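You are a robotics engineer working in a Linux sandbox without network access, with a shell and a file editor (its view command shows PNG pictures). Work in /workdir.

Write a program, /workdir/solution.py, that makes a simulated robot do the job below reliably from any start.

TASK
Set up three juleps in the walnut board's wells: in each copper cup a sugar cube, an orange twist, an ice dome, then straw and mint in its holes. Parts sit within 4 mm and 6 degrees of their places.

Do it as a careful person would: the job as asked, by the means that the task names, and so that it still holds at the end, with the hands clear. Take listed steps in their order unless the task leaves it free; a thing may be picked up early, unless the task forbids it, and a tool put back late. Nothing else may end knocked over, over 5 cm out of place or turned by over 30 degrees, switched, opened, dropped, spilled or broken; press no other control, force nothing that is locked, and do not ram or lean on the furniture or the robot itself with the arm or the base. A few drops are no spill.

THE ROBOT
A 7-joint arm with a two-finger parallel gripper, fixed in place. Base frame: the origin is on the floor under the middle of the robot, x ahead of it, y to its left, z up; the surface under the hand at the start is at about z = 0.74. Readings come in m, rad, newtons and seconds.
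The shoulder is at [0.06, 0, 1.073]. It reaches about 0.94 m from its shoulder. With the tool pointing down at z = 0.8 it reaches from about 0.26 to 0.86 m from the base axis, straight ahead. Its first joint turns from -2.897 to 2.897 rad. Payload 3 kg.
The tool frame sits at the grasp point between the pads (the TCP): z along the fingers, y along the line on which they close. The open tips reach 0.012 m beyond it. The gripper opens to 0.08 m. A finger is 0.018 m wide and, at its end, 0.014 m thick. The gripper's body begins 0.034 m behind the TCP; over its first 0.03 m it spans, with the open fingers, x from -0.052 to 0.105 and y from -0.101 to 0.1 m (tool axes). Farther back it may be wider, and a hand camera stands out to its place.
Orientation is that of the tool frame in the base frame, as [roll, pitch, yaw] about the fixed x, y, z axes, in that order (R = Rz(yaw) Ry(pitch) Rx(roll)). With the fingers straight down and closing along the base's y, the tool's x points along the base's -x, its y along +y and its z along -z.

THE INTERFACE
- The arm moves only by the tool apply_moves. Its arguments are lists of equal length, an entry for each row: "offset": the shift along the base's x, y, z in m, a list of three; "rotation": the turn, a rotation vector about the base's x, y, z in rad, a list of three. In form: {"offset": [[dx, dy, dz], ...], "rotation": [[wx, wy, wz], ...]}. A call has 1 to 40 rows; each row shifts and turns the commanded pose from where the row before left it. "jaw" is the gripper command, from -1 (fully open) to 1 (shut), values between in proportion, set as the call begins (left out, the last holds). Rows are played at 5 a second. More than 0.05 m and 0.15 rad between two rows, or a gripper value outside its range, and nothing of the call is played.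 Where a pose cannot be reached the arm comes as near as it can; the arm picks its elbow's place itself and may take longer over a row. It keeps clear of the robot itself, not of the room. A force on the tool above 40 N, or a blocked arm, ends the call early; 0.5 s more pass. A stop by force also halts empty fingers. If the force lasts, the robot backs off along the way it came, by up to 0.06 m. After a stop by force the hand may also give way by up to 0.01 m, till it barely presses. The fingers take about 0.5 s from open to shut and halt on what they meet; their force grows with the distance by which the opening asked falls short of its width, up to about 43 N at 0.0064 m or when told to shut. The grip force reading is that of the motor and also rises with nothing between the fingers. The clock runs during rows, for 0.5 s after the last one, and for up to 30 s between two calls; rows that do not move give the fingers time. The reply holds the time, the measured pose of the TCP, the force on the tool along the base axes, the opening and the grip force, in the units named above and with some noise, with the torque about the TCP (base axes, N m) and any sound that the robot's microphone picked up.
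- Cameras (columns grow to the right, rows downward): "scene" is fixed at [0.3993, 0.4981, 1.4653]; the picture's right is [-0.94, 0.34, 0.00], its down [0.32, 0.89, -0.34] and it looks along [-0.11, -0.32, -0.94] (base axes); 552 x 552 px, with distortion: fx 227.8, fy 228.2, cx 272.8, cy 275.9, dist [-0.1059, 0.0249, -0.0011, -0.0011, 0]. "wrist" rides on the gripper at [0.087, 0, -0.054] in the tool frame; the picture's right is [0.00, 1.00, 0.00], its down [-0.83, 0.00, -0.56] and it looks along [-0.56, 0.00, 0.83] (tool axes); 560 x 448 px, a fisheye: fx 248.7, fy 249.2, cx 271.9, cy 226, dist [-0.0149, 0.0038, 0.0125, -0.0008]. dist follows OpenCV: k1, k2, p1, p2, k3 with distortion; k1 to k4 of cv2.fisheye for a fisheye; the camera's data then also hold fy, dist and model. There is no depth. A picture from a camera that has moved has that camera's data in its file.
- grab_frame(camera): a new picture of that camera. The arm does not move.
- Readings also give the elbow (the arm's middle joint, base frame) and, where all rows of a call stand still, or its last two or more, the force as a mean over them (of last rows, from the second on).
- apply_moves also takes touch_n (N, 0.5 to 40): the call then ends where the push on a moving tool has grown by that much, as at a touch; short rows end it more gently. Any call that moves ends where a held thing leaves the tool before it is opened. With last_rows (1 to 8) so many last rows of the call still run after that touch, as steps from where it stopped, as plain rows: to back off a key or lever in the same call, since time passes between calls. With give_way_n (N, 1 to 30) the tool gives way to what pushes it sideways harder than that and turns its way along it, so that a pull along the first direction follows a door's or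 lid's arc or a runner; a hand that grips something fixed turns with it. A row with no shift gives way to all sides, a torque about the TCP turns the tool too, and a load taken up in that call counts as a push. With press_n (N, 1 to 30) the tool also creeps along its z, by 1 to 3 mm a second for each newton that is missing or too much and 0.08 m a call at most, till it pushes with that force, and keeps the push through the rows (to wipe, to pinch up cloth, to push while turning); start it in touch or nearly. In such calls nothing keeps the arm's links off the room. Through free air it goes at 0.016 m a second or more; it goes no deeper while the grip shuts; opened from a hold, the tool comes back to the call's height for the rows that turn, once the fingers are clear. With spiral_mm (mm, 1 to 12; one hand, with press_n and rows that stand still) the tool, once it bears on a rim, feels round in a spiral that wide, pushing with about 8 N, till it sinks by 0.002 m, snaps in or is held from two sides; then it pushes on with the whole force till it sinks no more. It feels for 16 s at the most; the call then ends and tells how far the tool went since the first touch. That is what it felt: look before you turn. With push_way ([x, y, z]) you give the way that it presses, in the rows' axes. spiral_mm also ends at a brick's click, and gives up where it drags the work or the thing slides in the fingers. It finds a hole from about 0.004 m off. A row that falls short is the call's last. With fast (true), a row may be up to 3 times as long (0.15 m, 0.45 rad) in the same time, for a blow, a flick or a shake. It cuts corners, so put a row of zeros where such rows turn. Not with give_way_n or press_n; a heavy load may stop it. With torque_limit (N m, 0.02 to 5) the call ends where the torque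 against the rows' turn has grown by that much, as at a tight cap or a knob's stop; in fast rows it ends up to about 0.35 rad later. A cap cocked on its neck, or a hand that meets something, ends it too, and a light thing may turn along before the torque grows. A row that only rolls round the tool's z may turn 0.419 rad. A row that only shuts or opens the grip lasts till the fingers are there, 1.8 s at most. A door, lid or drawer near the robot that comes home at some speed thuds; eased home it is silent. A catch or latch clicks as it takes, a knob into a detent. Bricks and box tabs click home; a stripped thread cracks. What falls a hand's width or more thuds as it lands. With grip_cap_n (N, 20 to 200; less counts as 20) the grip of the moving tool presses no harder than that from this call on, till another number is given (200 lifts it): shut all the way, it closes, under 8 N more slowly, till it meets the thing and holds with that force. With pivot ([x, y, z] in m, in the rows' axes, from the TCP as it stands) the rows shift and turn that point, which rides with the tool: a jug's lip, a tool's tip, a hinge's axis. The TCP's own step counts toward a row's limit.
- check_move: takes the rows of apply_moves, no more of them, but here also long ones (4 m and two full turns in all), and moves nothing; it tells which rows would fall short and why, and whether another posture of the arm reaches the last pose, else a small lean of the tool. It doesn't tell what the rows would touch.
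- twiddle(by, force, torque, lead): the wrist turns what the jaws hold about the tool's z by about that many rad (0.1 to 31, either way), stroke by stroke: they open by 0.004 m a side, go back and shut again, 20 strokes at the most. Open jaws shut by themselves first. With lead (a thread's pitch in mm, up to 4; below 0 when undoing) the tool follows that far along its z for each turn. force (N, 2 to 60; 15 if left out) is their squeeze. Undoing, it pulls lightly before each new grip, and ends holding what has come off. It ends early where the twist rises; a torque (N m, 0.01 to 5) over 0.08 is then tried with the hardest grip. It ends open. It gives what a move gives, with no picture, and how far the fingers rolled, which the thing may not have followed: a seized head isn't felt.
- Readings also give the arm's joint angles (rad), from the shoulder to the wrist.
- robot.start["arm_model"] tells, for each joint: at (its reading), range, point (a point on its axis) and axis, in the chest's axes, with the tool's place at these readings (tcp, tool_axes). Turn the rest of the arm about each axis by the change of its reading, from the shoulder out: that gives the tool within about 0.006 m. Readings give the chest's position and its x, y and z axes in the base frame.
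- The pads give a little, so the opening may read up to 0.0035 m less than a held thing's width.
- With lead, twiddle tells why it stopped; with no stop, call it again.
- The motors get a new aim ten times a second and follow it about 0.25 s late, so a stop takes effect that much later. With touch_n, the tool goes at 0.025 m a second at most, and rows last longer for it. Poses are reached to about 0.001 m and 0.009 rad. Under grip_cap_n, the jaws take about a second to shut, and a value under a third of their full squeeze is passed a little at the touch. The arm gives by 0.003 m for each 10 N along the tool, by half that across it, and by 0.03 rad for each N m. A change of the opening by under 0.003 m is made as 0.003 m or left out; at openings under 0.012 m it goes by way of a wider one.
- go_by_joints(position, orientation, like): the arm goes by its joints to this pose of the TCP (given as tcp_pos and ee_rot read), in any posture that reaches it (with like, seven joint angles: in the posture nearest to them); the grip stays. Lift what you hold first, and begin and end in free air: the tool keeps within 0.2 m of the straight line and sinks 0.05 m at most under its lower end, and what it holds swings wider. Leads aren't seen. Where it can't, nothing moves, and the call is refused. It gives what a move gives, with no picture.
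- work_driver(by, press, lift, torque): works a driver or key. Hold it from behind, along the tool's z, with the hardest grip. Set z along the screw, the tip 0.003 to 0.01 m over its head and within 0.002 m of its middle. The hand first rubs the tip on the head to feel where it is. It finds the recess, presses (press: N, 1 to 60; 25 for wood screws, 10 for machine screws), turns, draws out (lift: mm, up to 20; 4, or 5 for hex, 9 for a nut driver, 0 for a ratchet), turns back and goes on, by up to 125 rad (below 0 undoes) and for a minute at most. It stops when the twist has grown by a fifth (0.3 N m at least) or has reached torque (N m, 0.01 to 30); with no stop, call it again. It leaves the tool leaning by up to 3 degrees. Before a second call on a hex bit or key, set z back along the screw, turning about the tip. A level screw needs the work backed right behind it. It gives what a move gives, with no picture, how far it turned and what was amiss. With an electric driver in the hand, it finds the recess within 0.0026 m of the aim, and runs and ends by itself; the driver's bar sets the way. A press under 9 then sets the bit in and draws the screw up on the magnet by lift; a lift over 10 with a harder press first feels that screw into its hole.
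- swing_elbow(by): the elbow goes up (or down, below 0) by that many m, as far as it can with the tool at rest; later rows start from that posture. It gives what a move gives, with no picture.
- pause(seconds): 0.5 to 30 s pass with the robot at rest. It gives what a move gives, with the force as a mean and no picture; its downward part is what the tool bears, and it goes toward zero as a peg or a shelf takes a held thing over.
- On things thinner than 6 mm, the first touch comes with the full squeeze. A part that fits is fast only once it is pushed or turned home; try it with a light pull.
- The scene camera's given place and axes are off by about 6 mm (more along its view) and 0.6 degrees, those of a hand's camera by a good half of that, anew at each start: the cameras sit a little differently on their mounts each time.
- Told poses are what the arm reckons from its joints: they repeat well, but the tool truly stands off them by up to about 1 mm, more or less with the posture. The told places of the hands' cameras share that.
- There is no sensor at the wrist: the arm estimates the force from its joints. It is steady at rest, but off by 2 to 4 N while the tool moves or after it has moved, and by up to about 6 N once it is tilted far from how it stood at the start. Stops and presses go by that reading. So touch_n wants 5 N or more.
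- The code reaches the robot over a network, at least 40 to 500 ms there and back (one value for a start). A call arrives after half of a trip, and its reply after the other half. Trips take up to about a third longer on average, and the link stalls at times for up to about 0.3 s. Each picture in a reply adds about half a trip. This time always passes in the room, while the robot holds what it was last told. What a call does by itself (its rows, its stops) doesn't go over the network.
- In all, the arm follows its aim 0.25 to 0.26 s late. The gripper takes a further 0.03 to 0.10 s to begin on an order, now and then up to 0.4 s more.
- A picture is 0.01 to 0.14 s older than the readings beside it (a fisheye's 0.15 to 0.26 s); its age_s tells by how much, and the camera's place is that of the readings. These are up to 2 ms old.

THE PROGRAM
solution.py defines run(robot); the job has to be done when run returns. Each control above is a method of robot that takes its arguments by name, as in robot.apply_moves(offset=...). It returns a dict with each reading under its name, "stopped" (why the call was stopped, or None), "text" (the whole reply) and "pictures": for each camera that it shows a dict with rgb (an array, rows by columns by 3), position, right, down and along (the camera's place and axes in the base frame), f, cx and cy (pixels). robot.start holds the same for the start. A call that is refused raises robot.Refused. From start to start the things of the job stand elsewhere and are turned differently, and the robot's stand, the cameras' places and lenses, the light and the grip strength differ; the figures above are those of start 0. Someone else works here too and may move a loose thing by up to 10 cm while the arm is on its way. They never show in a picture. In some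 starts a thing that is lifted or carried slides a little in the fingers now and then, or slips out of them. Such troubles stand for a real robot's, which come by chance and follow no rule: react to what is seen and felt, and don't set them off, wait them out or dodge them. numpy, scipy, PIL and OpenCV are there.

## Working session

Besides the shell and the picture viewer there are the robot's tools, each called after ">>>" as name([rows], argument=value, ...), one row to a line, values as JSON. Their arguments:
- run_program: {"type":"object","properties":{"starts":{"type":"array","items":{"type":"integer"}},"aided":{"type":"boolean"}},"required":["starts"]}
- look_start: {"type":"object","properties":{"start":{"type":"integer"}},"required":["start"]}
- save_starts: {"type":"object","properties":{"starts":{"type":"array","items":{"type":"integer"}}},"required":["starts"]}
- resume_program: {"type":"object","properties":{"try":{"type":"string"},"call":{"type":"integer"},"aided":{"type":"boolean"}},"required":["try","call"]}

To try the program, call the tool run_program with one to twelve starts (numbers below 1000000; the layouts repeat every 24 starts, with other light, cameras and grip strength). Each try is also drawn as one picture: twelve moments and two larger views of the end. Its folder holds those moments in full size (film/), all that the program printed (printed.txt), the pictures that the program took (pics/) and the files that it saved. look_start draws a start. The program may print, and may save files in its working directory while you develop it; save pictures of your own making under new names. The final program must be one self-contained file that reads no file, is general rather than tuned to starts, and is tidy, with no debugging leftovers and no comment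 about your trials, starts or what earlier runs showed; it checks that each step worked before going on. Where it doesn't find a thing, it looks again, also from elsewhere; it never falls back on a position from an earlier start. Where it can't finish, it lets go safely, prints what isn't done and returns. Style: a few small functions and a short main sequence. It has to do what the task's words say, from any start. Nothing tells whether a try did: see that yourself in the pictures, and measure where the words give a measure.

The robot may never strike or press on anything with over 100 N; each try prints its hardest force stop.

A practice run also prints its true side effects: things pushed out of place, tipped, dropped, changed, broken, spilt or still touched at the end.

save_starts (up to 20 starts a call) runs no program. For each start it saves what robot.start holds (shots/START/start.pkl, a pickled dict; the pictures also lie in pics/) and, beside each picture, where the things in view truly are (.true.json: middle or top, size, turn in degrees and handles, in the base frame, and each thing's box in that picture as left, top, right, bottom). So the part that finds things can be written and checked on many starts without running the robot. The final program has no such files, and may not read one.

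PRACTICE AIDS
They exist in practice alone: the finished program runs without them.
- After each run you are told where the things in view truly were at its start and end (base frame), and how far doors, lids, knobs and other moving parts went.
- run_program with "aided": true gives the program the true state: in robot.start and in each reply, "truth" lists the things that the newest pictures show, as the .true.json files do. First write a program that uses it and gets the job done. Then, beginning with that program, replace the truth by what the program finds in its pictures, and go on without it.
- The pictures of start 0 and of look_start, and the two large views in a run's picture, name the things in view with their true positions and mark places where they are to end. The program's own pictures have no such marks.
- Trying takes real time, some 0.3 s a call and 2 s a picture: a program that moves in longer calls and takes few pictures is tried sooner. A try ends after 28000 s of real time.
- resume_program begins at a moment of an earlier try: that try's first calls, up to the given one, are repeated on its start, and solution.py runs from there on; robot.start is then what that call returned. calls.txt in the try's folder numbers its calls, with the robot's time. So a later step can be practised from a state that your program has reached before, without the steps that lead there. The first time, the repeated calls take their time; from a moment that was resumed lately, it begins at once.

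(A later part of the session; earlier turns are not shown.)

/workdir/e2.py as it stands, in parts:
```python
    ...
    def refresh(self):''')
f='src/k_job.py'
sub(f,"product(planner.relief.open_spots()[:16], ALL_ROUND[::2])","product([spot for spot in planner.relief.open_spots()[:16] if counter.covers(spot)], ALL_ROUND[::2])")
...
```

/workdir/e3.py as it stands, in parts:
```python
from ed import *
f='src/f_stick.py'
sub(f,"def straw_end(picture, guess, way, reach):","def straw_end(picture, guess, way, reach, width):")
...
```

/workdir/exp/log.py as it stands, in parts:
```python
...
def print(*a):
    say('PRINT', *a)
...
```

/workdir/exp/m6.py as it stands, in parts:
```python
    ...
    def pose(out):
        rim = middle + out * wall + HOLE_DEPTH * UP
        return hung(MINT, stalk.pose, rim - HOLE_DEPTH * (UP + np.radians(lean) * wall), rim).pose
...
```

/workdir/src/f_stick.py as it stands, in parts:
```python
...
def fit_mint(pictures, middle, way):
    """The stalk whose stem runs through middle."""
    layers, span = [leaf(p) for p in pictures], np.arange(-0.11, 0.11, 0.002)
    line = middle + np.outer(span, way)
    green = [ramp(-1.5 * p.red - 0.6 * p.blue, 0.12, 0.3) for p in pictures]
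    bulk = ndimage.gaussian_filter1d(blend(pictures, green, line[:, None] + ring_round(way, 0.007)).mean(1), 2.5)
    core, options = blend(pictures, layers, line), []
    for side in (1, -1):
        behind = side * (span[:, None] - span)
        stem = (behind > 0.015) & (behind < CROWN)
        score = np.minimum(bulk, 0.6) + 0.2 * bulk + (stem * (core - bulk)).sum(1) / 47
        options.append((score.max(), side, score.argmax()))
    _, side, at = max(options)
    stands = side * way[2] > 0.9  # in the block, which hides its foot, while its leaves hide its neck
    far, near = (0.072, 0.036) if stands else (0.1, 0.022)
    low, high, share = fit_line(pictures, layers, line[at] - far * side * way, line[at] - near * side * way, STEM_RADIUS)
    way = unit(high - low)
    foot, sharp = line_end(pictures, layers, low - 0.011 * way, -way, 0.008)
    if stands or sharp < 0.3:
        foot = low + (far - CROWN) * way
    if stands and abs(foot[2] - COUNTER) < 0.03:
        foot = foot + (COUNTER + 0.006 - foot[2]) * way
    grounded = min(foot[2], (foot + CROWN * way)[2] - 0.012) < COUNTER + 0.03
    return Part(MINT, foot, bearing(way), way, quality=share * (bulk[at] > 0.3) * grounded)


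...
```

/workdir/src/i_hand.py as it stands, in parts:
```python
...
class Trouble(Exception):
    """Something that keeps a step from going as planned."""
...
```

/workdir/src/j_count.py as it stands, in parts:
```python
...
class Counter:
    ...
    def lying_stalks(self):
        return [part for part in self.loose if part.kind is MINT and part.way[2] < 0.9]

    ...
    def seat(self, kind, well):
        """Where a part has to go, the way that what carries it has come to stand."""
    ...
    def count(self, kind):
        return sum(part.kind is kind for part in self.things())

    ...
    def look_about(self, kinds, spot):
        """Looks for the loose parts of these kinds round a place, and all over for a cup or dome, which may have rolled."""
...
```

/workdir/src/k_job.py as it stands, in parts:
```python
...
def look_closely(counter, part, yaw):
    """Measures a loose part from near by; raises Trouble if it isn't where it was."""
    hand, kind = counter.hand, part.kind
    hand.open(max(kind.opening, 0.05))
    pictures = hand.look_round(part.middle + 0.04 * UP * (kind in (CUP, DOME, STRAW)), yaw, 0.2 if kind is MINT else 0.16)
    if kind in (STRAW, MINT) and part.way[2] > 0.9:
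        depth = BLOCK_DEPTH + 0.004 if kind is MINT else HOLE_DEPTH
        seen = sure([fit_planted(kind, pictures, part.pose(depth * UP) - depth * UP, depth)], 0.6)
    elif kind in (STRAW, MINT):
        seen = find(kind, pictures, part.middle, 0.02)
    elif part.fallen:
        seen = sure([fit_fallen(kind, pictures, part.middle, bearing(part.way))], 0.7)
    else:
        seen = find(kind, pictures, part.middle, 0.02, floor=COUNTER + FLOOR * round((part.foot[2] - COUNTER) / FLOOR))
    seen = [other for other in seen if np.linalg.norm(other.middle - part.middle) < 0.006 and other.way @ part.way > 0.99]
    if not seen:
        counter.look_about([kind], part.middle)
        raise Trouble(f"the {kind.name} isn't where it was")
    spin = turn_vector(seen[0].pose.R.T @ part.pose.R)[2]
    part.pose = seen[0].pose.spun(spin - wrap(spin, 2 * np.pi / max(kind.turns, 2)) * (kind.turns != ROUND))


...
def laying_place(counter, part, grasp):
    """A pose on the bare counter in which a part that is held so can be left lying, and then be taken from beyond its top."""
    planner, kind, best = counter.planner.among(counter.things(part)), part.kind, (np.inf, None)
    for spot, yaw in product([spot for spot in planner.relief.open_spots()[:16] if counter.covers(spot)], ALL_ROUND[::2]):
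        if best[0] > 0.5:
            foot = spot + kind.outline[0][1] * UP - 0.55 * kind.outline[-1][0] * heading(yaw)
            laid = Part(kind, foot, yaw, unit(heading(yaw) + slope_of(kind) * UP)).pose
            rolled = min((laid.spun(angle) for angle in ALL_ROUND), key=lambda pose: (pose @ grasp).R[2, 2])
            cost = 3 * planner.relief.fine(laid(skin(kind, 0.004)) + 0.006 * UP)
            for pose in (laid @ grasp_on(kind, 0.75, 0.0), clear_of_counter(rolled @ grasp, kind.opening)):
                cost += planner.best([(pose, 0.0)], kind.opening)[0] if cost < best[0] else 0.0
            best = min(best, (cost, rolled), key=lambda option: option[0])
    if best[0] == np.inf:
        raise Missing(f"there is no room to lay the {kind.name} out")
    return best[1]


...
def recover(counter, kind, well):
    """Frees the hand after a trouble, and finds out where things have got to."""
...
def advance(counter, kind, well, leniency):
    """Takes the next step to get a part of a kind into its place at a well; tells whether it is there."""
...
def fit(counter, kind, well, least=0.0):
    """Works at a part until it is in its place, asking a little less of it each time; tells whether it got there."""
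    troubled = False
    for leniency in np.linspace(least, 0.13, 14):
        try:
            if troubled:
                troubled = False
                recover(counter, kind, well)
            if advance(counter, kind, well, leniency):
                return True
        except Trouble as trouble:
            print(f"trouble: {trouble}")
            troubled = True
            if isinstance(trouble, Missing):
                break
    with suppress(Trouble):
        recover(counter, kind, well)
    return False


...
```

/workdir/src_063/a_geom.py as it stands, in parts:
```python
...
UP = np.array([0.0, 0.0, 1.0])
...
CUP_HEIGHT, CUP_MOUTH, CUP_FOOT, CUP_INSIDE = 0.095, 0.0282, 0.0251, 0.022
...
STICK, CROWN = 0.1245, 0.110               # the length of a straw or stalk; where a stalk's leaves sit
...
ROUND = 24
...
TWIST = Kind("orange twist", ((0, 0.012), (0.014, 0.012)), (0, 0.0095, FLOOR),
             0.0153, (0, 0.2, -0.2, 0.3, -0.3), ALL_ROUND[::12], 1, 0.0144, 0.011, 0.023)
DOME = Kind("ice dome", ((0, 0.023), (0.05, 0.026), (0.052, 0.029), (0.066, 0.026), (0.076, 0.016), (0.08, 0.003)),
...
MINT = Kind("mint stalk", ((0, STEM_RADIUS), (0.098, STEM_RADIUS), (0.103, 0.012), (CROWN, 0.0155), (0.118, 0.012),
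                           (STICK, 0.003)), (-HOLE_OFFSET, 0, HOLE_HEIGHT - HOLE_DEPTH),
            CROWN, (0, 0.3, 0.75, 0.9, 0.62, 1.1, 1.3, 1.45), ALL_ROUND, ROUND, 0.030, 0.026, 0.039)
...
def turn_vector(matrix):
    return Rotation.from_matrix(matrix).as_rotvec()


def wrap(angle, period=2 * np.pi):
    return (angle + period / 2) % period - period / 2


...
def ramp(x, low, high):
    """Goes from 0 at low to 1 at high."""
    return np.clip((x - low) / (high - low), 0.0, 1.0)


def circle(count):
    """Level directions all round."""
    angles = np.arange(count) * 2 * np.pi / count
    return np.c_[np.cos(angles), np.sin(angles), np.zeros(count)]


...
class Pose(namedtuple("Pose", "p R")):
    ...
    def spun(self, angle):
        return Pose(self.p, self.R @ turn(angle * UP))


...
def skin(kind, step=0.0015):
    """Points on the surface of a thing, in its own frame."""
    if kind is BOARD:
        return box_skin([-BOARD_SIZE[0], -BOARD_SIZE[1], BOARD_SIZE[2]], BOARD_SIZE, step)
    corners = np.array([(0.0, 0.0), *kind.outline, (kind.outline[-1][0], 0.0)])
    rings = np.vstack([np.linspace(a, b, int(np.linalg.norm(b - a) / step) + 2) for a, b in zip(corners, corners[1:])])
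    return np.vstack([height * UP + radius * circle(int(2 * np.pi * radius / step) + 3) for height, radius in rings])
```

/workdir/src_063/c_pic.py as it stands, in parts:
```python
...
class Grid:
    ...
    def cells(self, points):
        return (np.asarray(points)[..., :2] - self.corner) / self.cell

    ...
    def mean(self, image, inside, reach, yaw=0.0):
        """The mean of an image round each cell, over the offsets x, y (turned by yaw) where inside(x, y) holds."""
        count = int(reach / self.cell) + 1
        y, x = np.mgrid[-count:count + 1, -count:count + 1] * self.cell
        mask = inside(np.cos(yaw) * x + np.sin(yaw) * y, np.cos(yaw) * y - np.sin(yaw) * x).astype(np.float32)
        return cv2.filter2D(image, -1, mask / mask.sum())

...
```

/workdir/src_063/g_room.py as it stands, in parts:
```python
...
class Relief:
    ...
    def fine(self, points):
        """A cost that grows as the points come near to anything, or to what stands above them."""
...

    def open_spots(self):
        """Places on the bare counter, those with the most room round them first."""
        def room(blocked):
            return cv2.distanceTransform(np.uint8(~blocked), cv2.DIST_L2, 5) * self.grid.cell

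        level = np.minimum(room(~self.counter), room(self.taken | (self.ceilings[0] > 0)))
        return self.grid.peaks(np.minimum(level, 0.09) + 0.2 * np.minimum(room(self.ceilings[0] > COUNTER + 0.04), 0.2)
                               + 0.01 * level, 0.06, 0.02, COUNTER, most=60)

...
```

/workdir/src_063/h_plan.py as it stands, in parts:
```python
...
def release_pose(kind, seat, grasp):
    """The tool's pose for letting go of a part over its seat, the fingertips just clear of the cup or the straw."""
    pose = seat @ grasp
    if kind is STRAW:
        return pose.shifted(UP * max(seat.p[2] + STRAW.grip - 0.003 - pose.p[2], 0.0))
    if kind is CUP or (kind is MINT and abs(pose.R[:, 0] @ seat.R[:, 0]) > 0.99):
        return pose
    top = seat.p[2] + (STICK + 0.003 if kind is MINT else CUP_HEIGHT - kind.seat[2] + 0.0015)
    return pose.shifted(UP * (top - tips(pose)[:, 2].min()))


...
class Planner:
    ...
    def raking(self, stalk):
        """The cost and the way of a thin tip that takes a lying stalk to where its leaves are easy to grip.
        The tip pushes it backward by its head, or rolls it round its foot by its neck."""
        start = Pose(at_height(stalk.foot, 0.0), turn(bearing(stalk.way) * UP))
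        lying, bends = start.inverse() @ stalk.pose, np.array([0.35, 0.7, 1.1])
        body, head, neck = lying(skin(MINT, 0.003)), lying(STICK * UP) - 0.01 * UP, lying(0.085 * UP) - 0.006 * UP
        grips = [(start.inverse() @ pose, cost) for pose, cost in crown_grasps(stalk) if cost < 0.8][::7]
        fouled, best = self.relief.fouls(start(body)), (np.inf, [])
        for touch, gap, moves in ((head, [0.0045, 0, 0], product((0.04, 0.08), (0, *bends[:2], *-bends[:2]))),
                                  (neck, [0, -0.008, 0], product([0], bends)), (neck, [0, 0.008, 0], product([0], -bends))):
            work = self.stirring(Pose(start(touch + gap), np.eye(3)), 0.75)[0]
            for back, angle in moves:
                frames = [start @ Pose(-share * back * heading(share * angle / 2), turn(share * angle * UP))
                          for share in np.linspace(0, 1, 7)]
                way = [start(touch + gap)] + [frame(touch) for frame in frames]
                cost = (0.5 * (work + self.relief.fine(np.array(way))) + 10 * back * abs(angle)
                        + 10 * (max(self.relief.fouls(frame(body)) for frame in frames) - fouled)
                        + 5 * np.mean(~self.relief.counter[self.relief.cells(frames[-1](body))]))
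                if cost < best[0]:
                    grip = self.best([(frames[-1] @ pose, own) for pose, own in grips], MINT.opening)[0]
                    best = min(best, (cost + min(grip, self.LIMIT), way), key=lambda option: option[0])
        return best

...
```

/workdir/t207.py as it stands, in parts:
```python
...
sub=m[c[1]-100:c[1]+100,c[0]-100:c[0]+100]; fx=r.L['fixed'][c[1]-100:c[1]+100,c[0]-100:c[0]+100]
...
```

View /workdir/v/a.png

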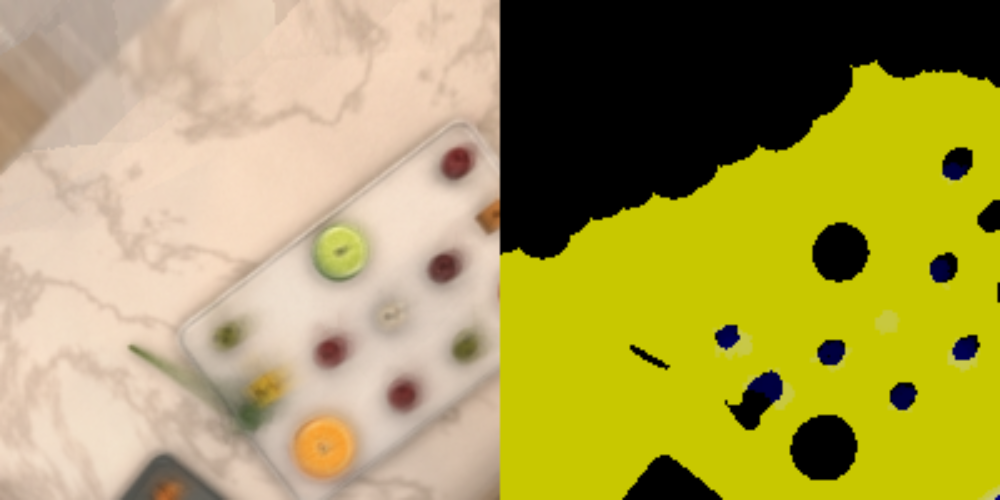

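```bash
cd /workdir && rm -rf src_064 && cp -r src src_064 && python3 - <<'EOF'
from ed import *
sub('src/a_geom.py',"0.0153, (0, 0.2","0.0156, (0, 0.2")
sub('src/h_plan.py',"""    top = seat.p[2] + (STICK + 0.003 if kind is MINT else CUP_HEIGHT - kind.seat[2] + 0.0015)
""","""    gap = {MINT: 0.003, TWIST: 0.0012}.get(kind, 0.0015)  # a twist that falls farther tends to roll over
    top = seat.p[2] + gap + (STICK if kind is MINT else CUP_HEIGHT - kind.seat[2])
""")
sub('src/h_plan.py',"5 * np.mean(~self.relief.counter[self.relief.cells(frames[-1](body))]))","5 * self.relief.strays(frames[-1](body)))")
sub('src/g_room.py','''    def open_spots(self):''','''    def strays(self, points):
        """The share of the points that don't lie over the bare counter."""
        return np.mean(~self.counter[self.cells(points)])

    def open_spots(self):''')
sub('src/k_job.py',"""            cost = 3 * planner.relief.fine(laid(skin(kind, 0.004)) + 0.006 * UP)
""","""            body = laid(skin(kind, 0.004))
            cost = 3 * planner.relief.fine(body + 0.006 * UP) + 10 * planner.relief.strays(body[:, None] + 0.02 * circle(8))
""")
sub('src/f_stick.py',"""    green = [ramp(-1.5 * p.red - 0.6 * p.blue, 0.12, 0.3) for p in pictures]
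""","""    green = [ramp(-1.5 * p.red - 0.6 * p.blue, 0.12, 0.3) * ramp(p.light, -0.3, -0.75) for p in pictures]  # a lime is paler
""")
sub('src/k_job.py',"""    seen = [other for other in seen if np.linalg.norm(other.middle - part.middle) < 0.006 and other.way @ part.way > 0.99]
    if not seen:
        counter.look_about([kind], part.middle)
        raise Trouble(f"the {kind.name} isn't where it was")
    spin = turn_vector(seen[0].pose.R.T @ part.pose.R)[2]
    part.pose = seen[0].pose.spun(spin - wrap(spin, 2 * np.pi / max(kind.turns, 2)) * (kind.turns != ROUND))
""","""    same = [other for other in seen if np.linalg.norm(other.middle - part.middle) < 0.006 and other.way @ part.way > 0.99]
    if not same:
        if seen and part in counter.lying_stalks():
            part.pose = seen[0].pose
        else:
            counter.look_about([kind], part.middle)
        raise Trouble(f"the {kind.name} isn't where it was")
    spin = turn_vector(same[0].pose.R.T @ part.pose.R)[2]
    part.pose = same[0].pose.spun(spin - wrap(spin, 2 * np.pi / max(kind.turns, 2)) * (kind.turns != ROUND))
""")
sub('src/k_job.py',"""    troubled = False
    for leniency in np.linspace(least, 0.13, 14):
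        try:
            if troubled:
                troubled = False
                recover(counter, kind, well)
            if advance(counter, kind, well, leniency):
                return True
        except Trouble as trouble:
            print(f"trouble: {trouble}")
            troubled = True
            if isinstance(trouble, Missing):
                break
""","""    troubles = []
    for leniency in np.linspace(least, 0.13, 14):
        try:
            if troubles:
                recover(counter, kind, well)
            if advance(counter, kind, well, leniency):
                return True
            troubles = []
        except Trouble as trouble:
            print(f"trouble: {trouble}")
            troubles.append(str(trouble))
            if isinstance(trouble, Missing) or troubles.count(troubles[-1]) > 4:
                break
""")
EOF
python3 t207.py | sed -n 3,4p | cut -c1-200; cat t199.py; (timeout 170 python3 t199.py > /tmp/t199.txt 2>&1 &) ; sed -n 75,190p src/a_geom.py; sed -n 60,150p src/c_pic.py
```

```text
[637.64 172.13 753.84] [527.65 171.49 755.05] [-1.   -0.01  0.01] 0.982207728130941
red [-0.17 -0.17 -0.17 -0.17 -0.18 -0.16 -0.18 -0.13 -0.1  -0.09 -0.07 -0.07 -0.07 -0.05 -0.05 -0.05 -0.04 -0.04 -0.04 -0.04 -0.04 -0.04 -0.03 -0.03 -0.13 -0.33 -0.35 -0.36
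from dev import *
for s in ALL:
    d,parts=scene(s)
    try: P=sweep_of(s)
    except Exception as e:
        r=Run(sorted(os.path.basename(os.path.dirname(x)) for x in glob.glob(f'/workdir/runs/*_start{s}/log.pkl'))[-1]); P=[r.pic(f) for f in r.F if not f['step']][-31:]
    o,n=d['o'],d['n']; c=o-0.1*heading(n)-0.03*heading(n+np.pi/2)
    F=find(MINT,P,c,0.45); old=[p for p in parts if p.kind is MINT]
    print(s%24,[('%.2f'%p.quality,'%.2f'%p.way[2],'%.0f'%(1e3*min(np.linalg.norm(p.middle-q.middle) for q in old))) for p in F],flush=True)
r=Run('063_start166')
for lo,hi in ((410,414),(417,421),(600,604),(614,618)):
    P=[r.pic(f) for f in r.F if lo<=f['call']<=hi]
    print(lo,[(p.foot*1e3,p.way,p.quality) for p in find(MINT,P,np.array([0.74,-0.15,0]),0.17)])
def wrap(angle, period=2 * np.pi):
    return (angle + period / 2) % period - period / 2


def heading(angle):
    return np.array([np.cos(angle), np.sin(angle), 0.0])


def bearing(v):
    return np.arctan2(v[1], v[0])


def at_height(p, z):
    return np.array([p[0], p[1], z])


def apart(a, b):
    """Distance between two places, seen from above."""
    return np.hypot(a[0] - b[0], a[1] - b[1])


def facing(yaw, tilt=0.0):
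    """Tool axes with the fingers down, the camera looking along yaw, and the fingers tilted that way."""
    return turn(yaw * UP) @ turn([0.0, -tilt, 0.0]) @ TOOL_DOWN


def swing(a, b):
    """The shortest rotation vector that turns direction a into direction b."""
    axis = np.cross(a, b)
    return unit(axis) * np.arctan2(np.linalg.norm(axis), np.dot(a, b))


def ramp(x, low, high):
    """Goes from 0 at low to 1 at high."""
    return np.clip((x - low) / (high - low), 0.0, 1.0)


def circle(count):
    """Level directions all round."""
    angles = np.arange(count) * 2 * np.pi / count
    return np.c_[np.cos(angles), np.sin(angles), np.zeros(count)]


def ring_round(way, radius):
    """Eight offsets round a direction."""
    return radius * circle(8) @ turn(swing(UP, way)).T


def box_skin(low, high, step):
    """Points on the faces of a box."""
    axes = [np.linspace(a, b, int(abs(b - a) / step) + 2) for a, b in zip(low, high)]
    points = np.stack(np.meshgrid(*axes), -1).reshape(-1, 3)
    return points[((points == low) | (points == high)).any(1)]


def thinned(points, cell):
    """One point from each small cube of space."""
    return points[np.unique(np.round(points / cell) @ [1e8, 1e4, 1.0], return_index=True)[1]]


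class Pose(namedtuple("Pose", "p R")):
    """A place and three axes. pose @ other chains poses, pose(points) carries points out of its frame."""

    def __matmul__(self, other):
        return Pose(self.p + self.R @ other.p, self.R @ other.R)

    def __call__(self, points):
        return self.p + np.asarray(points) @ self.R.T

    def inverse(self):
        return Pose(-self.p @ self.R, self.R.T)

    def shifted(self, by):
        return Pose(self.p + by, self.R)

    def backed(self, by):
        return self.shifted(-by * self.R[:, 2])

    def spun(self, angle):
        return Pose(self.p, self.R @ turn(angle * UP))


class Part:
    """A thing of the job. Its frame sits under its middle, z along its axis, x to the right once it is in place."""

    def __init__(self, kind, foot, yaw=0.0, way=UP, quality=1.0):
        self.kind, self.quality = kind, quality
        self.pose = Pose(np.array(foot, float), turn(swing(UP, way)) @ turn(yaw * UP))

    foot = property(lambda self: self.pose.p)
    way = property(lambda self: self.pose.R[:, 2])
    yaw = property(lambda self: bearing(self.pose.R[:, 0]))
    fallen = property(lambda self: self.kind in (CUP, DOME) and self.way[2] < 0.9)
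    middle = property(lambda self: self.pose(UP * (self.kind.outline[-1][0] / 2 if self.kind.outline else 0.0)))

    def face(self, yaw):
        """Of the positions that the pictures can't tell apart, takes the one nearest to yaw."""
        self.pose = self.pose.spun(yaw + wrap(self.yaw - yaw, 2 * np.pi / max(self.kind.turns, 2)) - self.yaw)
        return self


def slope_of(kind):
    """How the axis of a cup, dome or stalk rises as it lies on the counter."""
    return {CUP: 0.045, DOME: 0.15, MINT: 0.12}[kind]


def skin(kind, step=0.0015):
    """Points on the surface of a thing, in its own frame."""
    if kind is BOARD:
        return box_skin([-BOARD_SIZE[0], -BOARD_SIZE[1], BOARD_SIZE[2]], BOARD_SIZE, step)
    corners = np.array([(0.0, 0.0), *kind.outline, (kind.outline[-1][0], 0.0)])
    rings = np.vstack([np.linspace(a, b, int(np.linalg.norm(b - a) / step) + 2) for a, b in zip(corners, corners[1:])])
    return np.vstack([height * UP + radius * circle(int(2 * np.pi * radius / step) + 3) for height, radius in rings])
    def free_pixels(self):
        """The pixels that show the room: inside the lens circle and not hidden by the hand."""
        rows, columns = np.indices(self.rgb.shape[:2])
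        radius = np.hypot(columns - self.K[0, 2], rows - self.K[1, 2])
        mask = (radius < 1.08 * self.K[0, 0]).astype(np.uint8)
        edge = self.pixels(self.tool([[0.021, y, -0.030] for y in np.linspace(-0.14, 0.14, 29)]))
        mask[rows > np.interp(columns, edge[:, 0], edge[:, 1])] = 0
        for side in (-1, 1):
            for part in ([(0.014, -0.002, 0.016), (-0.012, -0.002, 0.018)],
                         [(-0.004, -0.002, 0.016), (-0.024, 0.002, 0.028), (-0.036, 0.002, 0.028)]):
                self.cover(mask, self.tool([[x, side * (self.width / 2 + y), z] for z, *ys in part
                                                 for y in ys for x in (-0.012, 0.012)]))
        mask[[0, -1]] = mask[:, [0, -1]] = 0
        return mask

    def view_of(self, points):
        """Where the points show, and how much this picture counts there."""
        pixels, offset = self.pixels(points), np.float32(self.place) - np.asarray(points, np.float32)
        square = (offset ** 2).sum(-1)
        return pixels, self.at(self.free, pixels) * np.maximum(offset[..., 2], 0.0) ** 2 / square ** 2

    @staticmethod
    def at(image, pixels):
        flat = pixels.reshape(-1, 2).astype(np.float32)
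        padded = np.resize(flat, (-(-len(flat) // 256), 256, 2))
        values = cv2.remap(image, padded, None, cv2.INTER_LINEAR)
        return values.reshape((-1,) + image.shape[2:])[:len(flat)].reshape(pixels.shape[:-1] + image.shape[2:])


class Grid:
    """Square cells over a patch of the counter."""

    def __init__(self, middle, reach, cell):
        self.cell = cell
        self.size = 2 * int(round(reach / cell)) + 1
        self.corner = np.array(middle[:2]) - cell * (self.size // 2)

    def points(self, z):
        rows, columns = np.indices((self.size, self.size))
        return np.float32(self.place(np.stack([columns, rows], -1), z))

    def place(self, cells, z):
        flat = self.corner + np.asarray(cells) * self.cell
        return np.concatenate([flat, np.broadcast_to(z, flat.shape[:-1])[..., None]], -1)

    def cells(self, points):
        return (np.asarray(points)[..., :2] - self.corner) / self.cell

    def round(self, middle, radius):
        """Tells which cells lie near a place."""
        return np.float32(np.linalg.norm(self.points(0.0)[..., :2] - middle[:2], axis=-1) < radius)

    def mean(self, image, inside, reach, yaw=0.0):
        """The mean of an image round each cell, over the offsets x, y (turned by yaw) where inside(x, y) holds."""
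        count = int(reach / self.cell) + 1
        y, x = np.mgrid[-count:count + 1, -count:count + 1] * self.cell
        mask = inside(np.cos(yaw) * x + np.sin(yaw) * y, np.cos(yaw) * y - np.sin(yaw) * x).astype(np.float32)
        return cv2.filter2D(image, -1, mask / mask.sum())

    def ring(self, image, inner, outer):
        return self.mean(image, lambda x, y: (np.hypot(x, y) >= inner) & (np.hypot(x, y) <= outer), outer)

    def box(self, image, yaw, length, width):
        return self.mean(image, lambda x, y: (abs(x) <= length) & (abs(y) <= width), np.hypot(length, width), yaw)

    def best(self, score, yaws, z):
        """The top value, place and yaw of a score that depends on a yaw."""
        (_, top, _, cell), yaw = max(((cv2.minMaxLoc(score(yaw)), yaw) for yaw in yaws), key=lambda found: found[0][1])
        return top, self.place(cell, z), yaw

    def peaks(self, score, least, spacing, z, most=12):
        """The places of a score's local maxima, the highest first."""
        top = ndimage.maximum_filter(score, int(2 * spacing / self.cell) + 1)
        cells = np.argwhere((score >= top) & (score > least))
        places = []
        for cell in cells[np.argsort(-score[tuple(cells.T)])][:20 * most]:
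            if all(apart(self.place(cell[::-1], z), other) > spacing for other in places):
                places.append(self.place(cell[::-1], z))
        return places[:most]


def blend(pictures, layers, points):
    """The mean over the pictures of what their layers show at the points."""
    total = weights = 0.0
    for picture, layer in zip(pictures, layers):
        pixels, weight = picture.view_of(points)
        weight = weight[..., None] if layer.ndim == 3 else weight
        total, weights = total + picture.at(layer, pixels) * weight, weights + weight
    return np.float32(total / (weights + 1e-3))
```

```bash
cd /workdir && cat src/d_cal.py src/e_tumb.py src/h_push.py
```

```text
# ------------------------------------------------------------------ the camera's mount

def matched_pixels(pictures):
    """Pixel pairs that show the same spot in two pictures, as (first, second, pixels, pixels)."""
    sift, features, pairs = cv2.SIFT_create(1500, contrastThreshold=0.015), [], []
    for picture in pictures:
        grid = Grid(picture.on_level(picture.K[:2, 2], COUNTER), 0.42, 0.0012)
        pixels = picture.pixels(grid.points(COUNTER))
        gray = np.uint8(picture.at(picture.rgb, pixels).mean(2))
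        mask = cv2.erode(picture.at(picture.free, pixels), np.ones((11, 11)))
        keys, codes = sift.detectAndCompute(gray, mask)
        spots = grid.place(np.reshape([key.pt for key in keys], (-1, 2)) - 0.25, COUNTER)
        features.append((picture.pixels(spots), codes))
    for i, j in zip(*np.triu_indices(len(pictures), 1)):
        if min(len(features[i][0]), len(features[j][0])) > 10:
            matches = cv2.BFMatcher().knnMatch(features[i][1], features[j][1], 2)
            good = np.array([(a.queryIdx, a.trainIdx) for a, b in matches if a.distance < 0.7 * b.distance])
            if len(good) > 10 and np.linalg.norm(pictures[i].place - pictures[j].place) > 0.05:
                pairs.append((pictures[i], pictures[j], features[i][0][good[:, 0]], features[j][0][good[:, 1]]))
    return pairs


def crossing(place_a, rays_a, place_b, rays_b):
    """Where pairs of rays pass each other, and how far apart, as an angle."""
    normal = np.cross(rays_a, rays_b)
    square = (normal ** 2).sum(-1) + 1e-9
    along_a = (np.cross(place_b - place_a, rays_b) * normal).sum(-1) / square
    along_b = (np.cross(place_b - place_a, rays_a) * normal).sum(-1) / square
    points = (place_a + along_a[..., None] * rays_a + place_b + along_b[..., None] * rays_b) / 2
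    return points, ((place_b - place_a) * normal).sum(-1) / np.sqrt(square) / np.hypot(along_a, along_b)


def pad_marks(pictures):
    """Pixels on the outer edge and on the tip of each finger's dark pad, found by the corner that these make."""
    picture, span, marks = pictures[0], np.arange(-200, 201) * 0.0001, []
    image = np.float32(np.max([p.rgb.mean(2) for p in pictures], axis=0))
    for side in (-1, 1):
        y, z = np.meshgrid(picture.width / 2 + PAD[1] + span, PAD[2] + span)
        spots = picture.pixels(picture.tool(np.stack([0 * y + PAD[0], side * y, z], -1)))
        patch = picture.at(image, spots)
        means = cv2.blur(np.log(patch + 10), (30, 30))
        corner = np.minimum(means[30:, :-30], means[:-30, 30:]) - means[:-30, :-30]
        row, column = np.add(cv2.minMaxLoc(corner[50:-50, 50:-50])[3][::-1], 65)
        outer = column + steepest(patch[None, row - 50:row - 20, column - 15:column + 16].mean(1), np.arange(-15, 16))[0][0]
        tip = row + steepest(patch[None, row - 15:row + 16, column - 50:column - 20].mean(2), np.arange(-15, 16))[0][0]
        marks.append((side, spots[row - 35, int(round(outer))], spots[int(round(tip)), column - 35]))
    return marks


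def damped(misfit):
    """Lets large misfits count little."""
    return np.sign(misfit) * np.sqrt(np.log1p(misfit ** 2))


def calibrate(pictures):
    """The camera's offset on its mount, from spots seen in several pictures, most of them on the counter,
    and from the finger pads."""
    pairs = [(a, a.own_rays(u), b, b.own_rays(v)) for a, b, u, v in matched_pixels(pictures)]
    first, marks = pictures[0], pad_marks(pictures)

    def meetings(mount):
        for picture in pictures:
            picture.remount(mount)
        found = [crossing(a.place, u @ a.axes, b.place, v @ b.axes) for a, u, b, v in pairs]
        return np.vstack([f[0] for f in found]), np.concatenate([f[1] for f in found])

    def on_pad(pixel):
        lens, ray = first.tool.inverse()(first.place), first.rays(pixel) @ first.tool.R
        return lens + ray * (PAD[0] - lens[0]) / ray[0]

    def misfit(mount, level):
        points, gaps = meetings(mount)
        pads = [(side * on_pad(outer)[1] - first.width / 2 - PAD[1], on_pad(tip)[2] - PAD[2])
                for side, outer, tip in marks]
        return np.r_[damped(gaps[likely] / 0.0016), level * damped((points[likely, 2] - COUNTER) / 0.002),
                     np.ravel(pads) / 0.00013, mount / 0.008]

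    mount = np.zeros(6)
    points, gaps = meetings(mount)
    likely = (np.abs(gaps) < 0.04) & (np.abs(points[:, 2] - COUNTER - 0.12) < 0.16)
    for level in (0.0, 0.7):
        mount = least_squares(misfit, mount, x_scale=0.001, args=(level,)).x
    meetings(mount)
    return mount


def tool_from_camera(sights):
    """From pairs of the tool's coarse and the camera's fine axes: the turn between them, and the former's bias."""
    mean = Rotation.from_matrix([camera @ tool for tool, camera in sights]).mean().as_matrix()
    gaps = np.ravel([turn_vector(tool @ mean.T @ camera) for tool, camera in sights])
    shares = np.linalg.lstsq(np.vstack([np.c_[tool, np.eye(3)] for tool, _ in sights]), gaps, rcond=0.01)[0]
    return mean @ turn(shares[:3]), turn(shares[3:])


def white_of(frames):
    """The colour of the counter's marble in this light."""
    colours = np.vstack([np.reshape(frame["rgb"], (-1, 3))[::17] for frame in frames]).astype(float)
    level = colours.mean(1)
    return np.median(colours[(level > np.percentile(level, 55)) & (level < np.percentile(level, 90))], axis=0)


# ------------------------------------------------------------------ finding a cup or dome that has been dropped

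def sheen(kind, picture):
    """A layer in which copper, or ice, stands out from the marble."""
    if kind is CUP:
        layer = 1.7 * ramp(picture.red, 0.0, 0.3) * ramp(picture.light, -2.4, -0.8)
    else:
        layer = 1.5 * ramp(picture.blue - picture.red, -0.1, 0.25)
    return cv2.morphologyEx(layer, cv2.MORPH_CLOSE, np.ones((7, 7)))


def mottle(picture):
    """Marks the pale specks on bluish ground that crushed ice has."""
    warm, light = (cv2.GaussianBlur(layer, (0, 0), 1) - cv2.GaussianBlur(layer, (0, 0), 3)
                   for layer in (picture.red - picture.blue, picture.light))
    return cv2.GaussianBlur(np.clip(1000 * warm * light, -1, 1), (0, 0), 4)


def stands_out(picture, layer, points, band):
    """How clearly the outline of a body shows in a layer, within a band of pixels, and the share of it that is in view."""
    hull = cv2.convexHull(picture.pixels(points))[:, 0]
    hull = np.vstack([hull, hull[:1]])
    run = np.r_[0, np.cumsum(np.linalg.norm(np.diff(hull, axis=0), axis=1))]
    rim = np.transpose([np.interp(np.linspace(0, run[-1], 64), run, axis) for axis in hull.T])
    spots = rim + unit(np.gradient(rim, axis=0))[:, ::-1] * [band, -band] * np.linspace(-1, 1, 8)[:, None, None]
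    shades, free = picture.at(layer, spots), picture.at(picture.free, spots).min(0)
    return (free * np.tanh(3 * (shades[:4] - shades[4:]).mean(0))).mean(), free.mean()


def fit_fallen(kind, pictures, middle, yaw):
    """A cup or dome that lies on its side with its top towards yaw, by its outline."""
    layers, body = [sheen(kind, picture) for picture in pictures], skin(kind, 0.008) * [0.975, 0.975, 1]
    length, rise = kind.outline[-1][0], slope_of(kind)

    def lying(f):
        way = unit(heading(f[3]) + f[4] * UP)
        return Part(kind, f[:3] - way * length / 2, f[3] - kind.sides[0], way)

    def vagueness(f, band):
        seen, free = np.sum([stands_out(*view, lying(f).pose(body), band) for view in zip(pictures, layers)], 0)
        return (f[4] - rise) ** 2 - seen / max(free, 1.5)

    f = np.r_[middle, yaw, rise]
    for band in (10, 4):
        simplex = f + band * np.vstack([np.zeros(5), np.diag([0.001, 0.001, 0.001, 0.02, 0.02])])
        f = minimize(vagueness, f, (band,), "Nelder-Mead", options={"initial_simplex": simplex, "maxfev": 200}).x
    part = lying(f)
    axis = part.pose(np.outer(np.linspace(0.015, 0.06, 9), UP))
    speckled = kind is DOME and np.median(blend(pictures, map(mottle, pictures), axis)) > 0.05
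    on_walnut = kind is CUP and f[2] > COUNTER + 0.042
    part.quality = 0.2 * (speckled or on_walnut) - vagueness(f, 4) if speckled or kind is CUP else 0.0
    return part


def find_fallen(kind, pictures, middle, reach, floor):
    grid, half, z = Grid(middle, reach + 0.05, 0.004), kind.outline[-1][0] / 2, floor + 0.028
    image, found = blend(pictures, (sheen(kind, picture) for picture in pictures), grid.points(z)), []
    for spot in grid.peaks(grid.ring(image, 0.0, 0.028) - grid.ring(image, 0.045, 0.06), 0.2, 0.04, z, most=int(30 * reach) + 2):
        near = grid.round(spot, 0.025)
        _, spot, yaw = grid.best(lambda yaw: grid.box(image, yaw, half, 0.026) - grid.box(image, yaw, half + 0.012, 0.038) + near,
                                 np.radians(np.arange(0, 180, 6)), z)
        views = sorted(pictures, key=lambda picture: -picture.view_of(spot[None])[1][0])[:4]
        found += [fit_fallen(kind, views, spot, ahead) for ahead in (yaw, yaw + np.pi)]
    return [part for part in found if 0.02 < part.middle[2] - COUNTER < 0.06]


def find_dropped(kind, pictures, middle, reach):
    """Cups or domes that stand on top of something, and then those that lie on their sides."""
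    finder, floors = find_cups if kind is CUP else find_domes, COUNTER + np.array([0.0, BOARD_SIZE[2], 0.012, 0.034])
    return (sure([part for floor in floors for part in finder(pictures, middle, reach, floor)], 0.8)
            + sure([part for floor in floors[:2] for part in find_fallen(kind, pictures, middle, reach, floor)], 0.75))


# ------------------------------------------------------------------ planning nudges

# A footprint holds a part's corners, counter-clockwise, and how far from its middle its weight rests.
FOOTPRINTS = {CUBE.name: (0.0075 * np.array([1 + 1j, -1 + 1j, -1 - 1j, 1 - 1j]), 0.0125),
              TWIST.name: (0.001 * np.array([12.5 + 7.5j, -12.5 + 7.5j, -9.5 - 7.5j, 9.5 - 7.5j]), 0.011)}


def outside(corners, points):
    """How far points lie outside convex outlines."""
    outward = -1j * np.exp(1j * np.angle(np.roll(corners, -1, -1) - corners))
    return ((points[..., None] - corners) / outward).real.max(-1)


def picked(values, by):
    """Along the last axis, the value for which by is least."""
    return np.take_along_axis(values, by.argmin(-1)[..., None], -1)[..., 0]


def nearest(corners, points):
    """The places on outlines that are nearest to points."""
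    sides = np.roll(corners, -1, -1) - corners
    spots = corners + sides * np.clip(((points[..., None] - corners) / sides).real, 0, 1)
    return picked(spots, np.abs(spots - points[..., None]))


class Nudger:
    """Plans pushes with a stalk's tip in a cup, and learns from them how far the tip is from where it should be.
    A state is an array of places and one of yaws, with a column for each part."""

    def __init__(self, kinds, goals, dice):
        self.shapes, self.spreads = (np.array([FOOTPRINTS[kind.name][k] for kind in kinds]) for k in (0, 1))
        self.periods, self.goals, self.dice = np.array([2 * np.pi / kind.turns for kind in kinds]), goals, dice
        self.offsets = self.scatter(0.0014, 400)

    def scatter(self, size, count):
        return size * (self.dice.normal(size=count) + 1j * self.dice.normal(size=count))

    def corners(self, places, yaws):
        return places[..., None] + np.exp(1j * yaws)[..., None] * self.shapes

    def misses(self, state, goals):
        """How far each part is from a goal, in shares of the 4 mm and 6 degrees that are allowed."""
        return np.hypot(np.abs(state[0] - goals[0]) / 0.004, wrap(state[1] - goals[1], self.periods) / np.radians(6))

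    def badness(self, state):
        corners = self.corners(*state)
        rims = np.concatenate([corners, (corners + np.roll(corners, 1, -1)) / 2], -1)
        overlap = -outside(corners[..., ::-1, None, :], rims).min((-2, -1)) if len(self.shapes) > 1 else 0.0
        cornered = 2.5 * ramp(np.abs(state[0]), 0.0102, 0.0135)
        return (np.hypot(self.misses(state, self.goals), 0.5) + cornered).sum(-1) + np.maximum(overlap, 0.0) / 0.0008

    def blocked(self, state, spots):
        """How likely a tip that comes down at these spots is to land on something."""
        gap = outside(self.corners(*state), spots[..., None]).min(-1) - STEM_RADIUS
        return np.maximum(ramp(gap, 0.0008, -0.0004), 0.5 * ramp(np.abs(spots) + STEM_RADIUS - CUP_INSIDE, 0.0, 0.002))

    def pushed(self, state, starts, ends):
        """The states after these strokes, and how much of each is left when it jams a part against the wall."""
        places, yaws = (np.tile(values, (len(starts), 1)) for values in state)
        tips, steps = starts, (ends - starts) / 24
        for _ in range(24):
            corners = self.corners(places, yaws)
            touch, outermost = nearest(corners, tips[:, None]), picked(corners, -np.abs(corners))
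            gap = touch - tips[:, None]
            for spot, way, depth in ((touch - places, gap, STEM_RADIUS - np.abs(gap)),
                                     (outermost - places, -outermost, np.abs(outermost) - CUP_INSIDE)):
                way = way / (np.abs(way) + 1e-9)
                lever = (spot.conjugate() * way).imag / self.spreads
                share = np.maximum(depth, 0.0) / (1 + lever ** 2)
                places, yaws = places + share * way, yaws + share * lever / self.spreads
            tips = tips + steps * (np.abs(gap).min(1) > 0.001)
        return (places, yaws), np.abs(ends - tips)

    def outcomes(self, state, starts, ends):
        after, jam = self.pushed(state, starts, ends)
        return self.badness(after) + jam / 0.001 + 15 * np.abs(ends - starts)

    def strokes(self, state, count):
        """Strokes that begin in a free spot and end against a part."""
        starts = CUP_INSIDE * np.sqrt(self.dice.random(20 * count)) * np.exp(2j * np.pi * self.dice.random(20 * count))
        ends = starts + self.dice.uniform(0.002, 0.013, 20 * count) * np.exp(2j * np.pi * self.dice.random(20 * count))
        useful = (self.blocked(state, starts) < 0.1) & (outside(self.corners(*state), ends[:, None]).min(1) < STEM_RADIUS)
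        return starts[useful][:count], ends[useful][:count]

    def plan(self, state):
        """The start and end of the stroke that does most good, with the next one in mind."""
        starts, ends = self.strokes(state, 2500)
        costs = self.outcomes(state, starts, ends) + 3 * self.blocked(state, starts[:, None] + self.scatter(
            self.offsets.std() / 1.4, 40)).mean(1)
        kept = np.r_[np.argsort(costs)[:110], :40]
        starts, ends = (spots[kept] - self.offsets.mean() for spots in (starts, ends))
        costs = (self.outcomes(state, *((spots[:, None] + self.offsets[:16]).ravel() for spots in (starts, ends)))
                 .reshape(-1, 16).mean(1) + 3 * self.blocked(state, starts[:, None] + self.offsets).mean(1))
        if costs.min() > self.badness(state) - 0.03 * self.misses(state, self.goals).max() ** 2:
            afters = self.pushed(state, starts + self.offsets.mean(), ends + self.offsets.mean())[0]
            costs[self.misses(afters, state).max(1) < 0.6] += 3.0
            for k in np.r_[np.argsort(costs)[:6], len(costs) - 12:len(costs)]:
                after = afters[0][k], afters[1][k]
                costs[k] -= max(self.badness(after) - self.outcomes(after, *self.strokes(after, 400)).min(), 0.0)
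        return starts[costs.argmin()], ends[costs.argmin()]

    def learn(self, before, start, end, after):
        """Takes in what a stroke did; end is None where the tip landed on something."""
        landed = self.blocked(before, start + self.offsets)
        if end is None:
            weights = landed + 0.05
        else:
            misses = self.misses(self.pushed(before, start + self.offsets, end + self.offsets)[0], after)
            weights = (1.1 - landed) / (1 + (misses ** 2).sum(1) / 0.35 ** 2) ** 2
        self.offsets = self.dice.choice(self.offsets, 400, p=weights / weights.sum()) + self.scatter(0.0004, 400)
```

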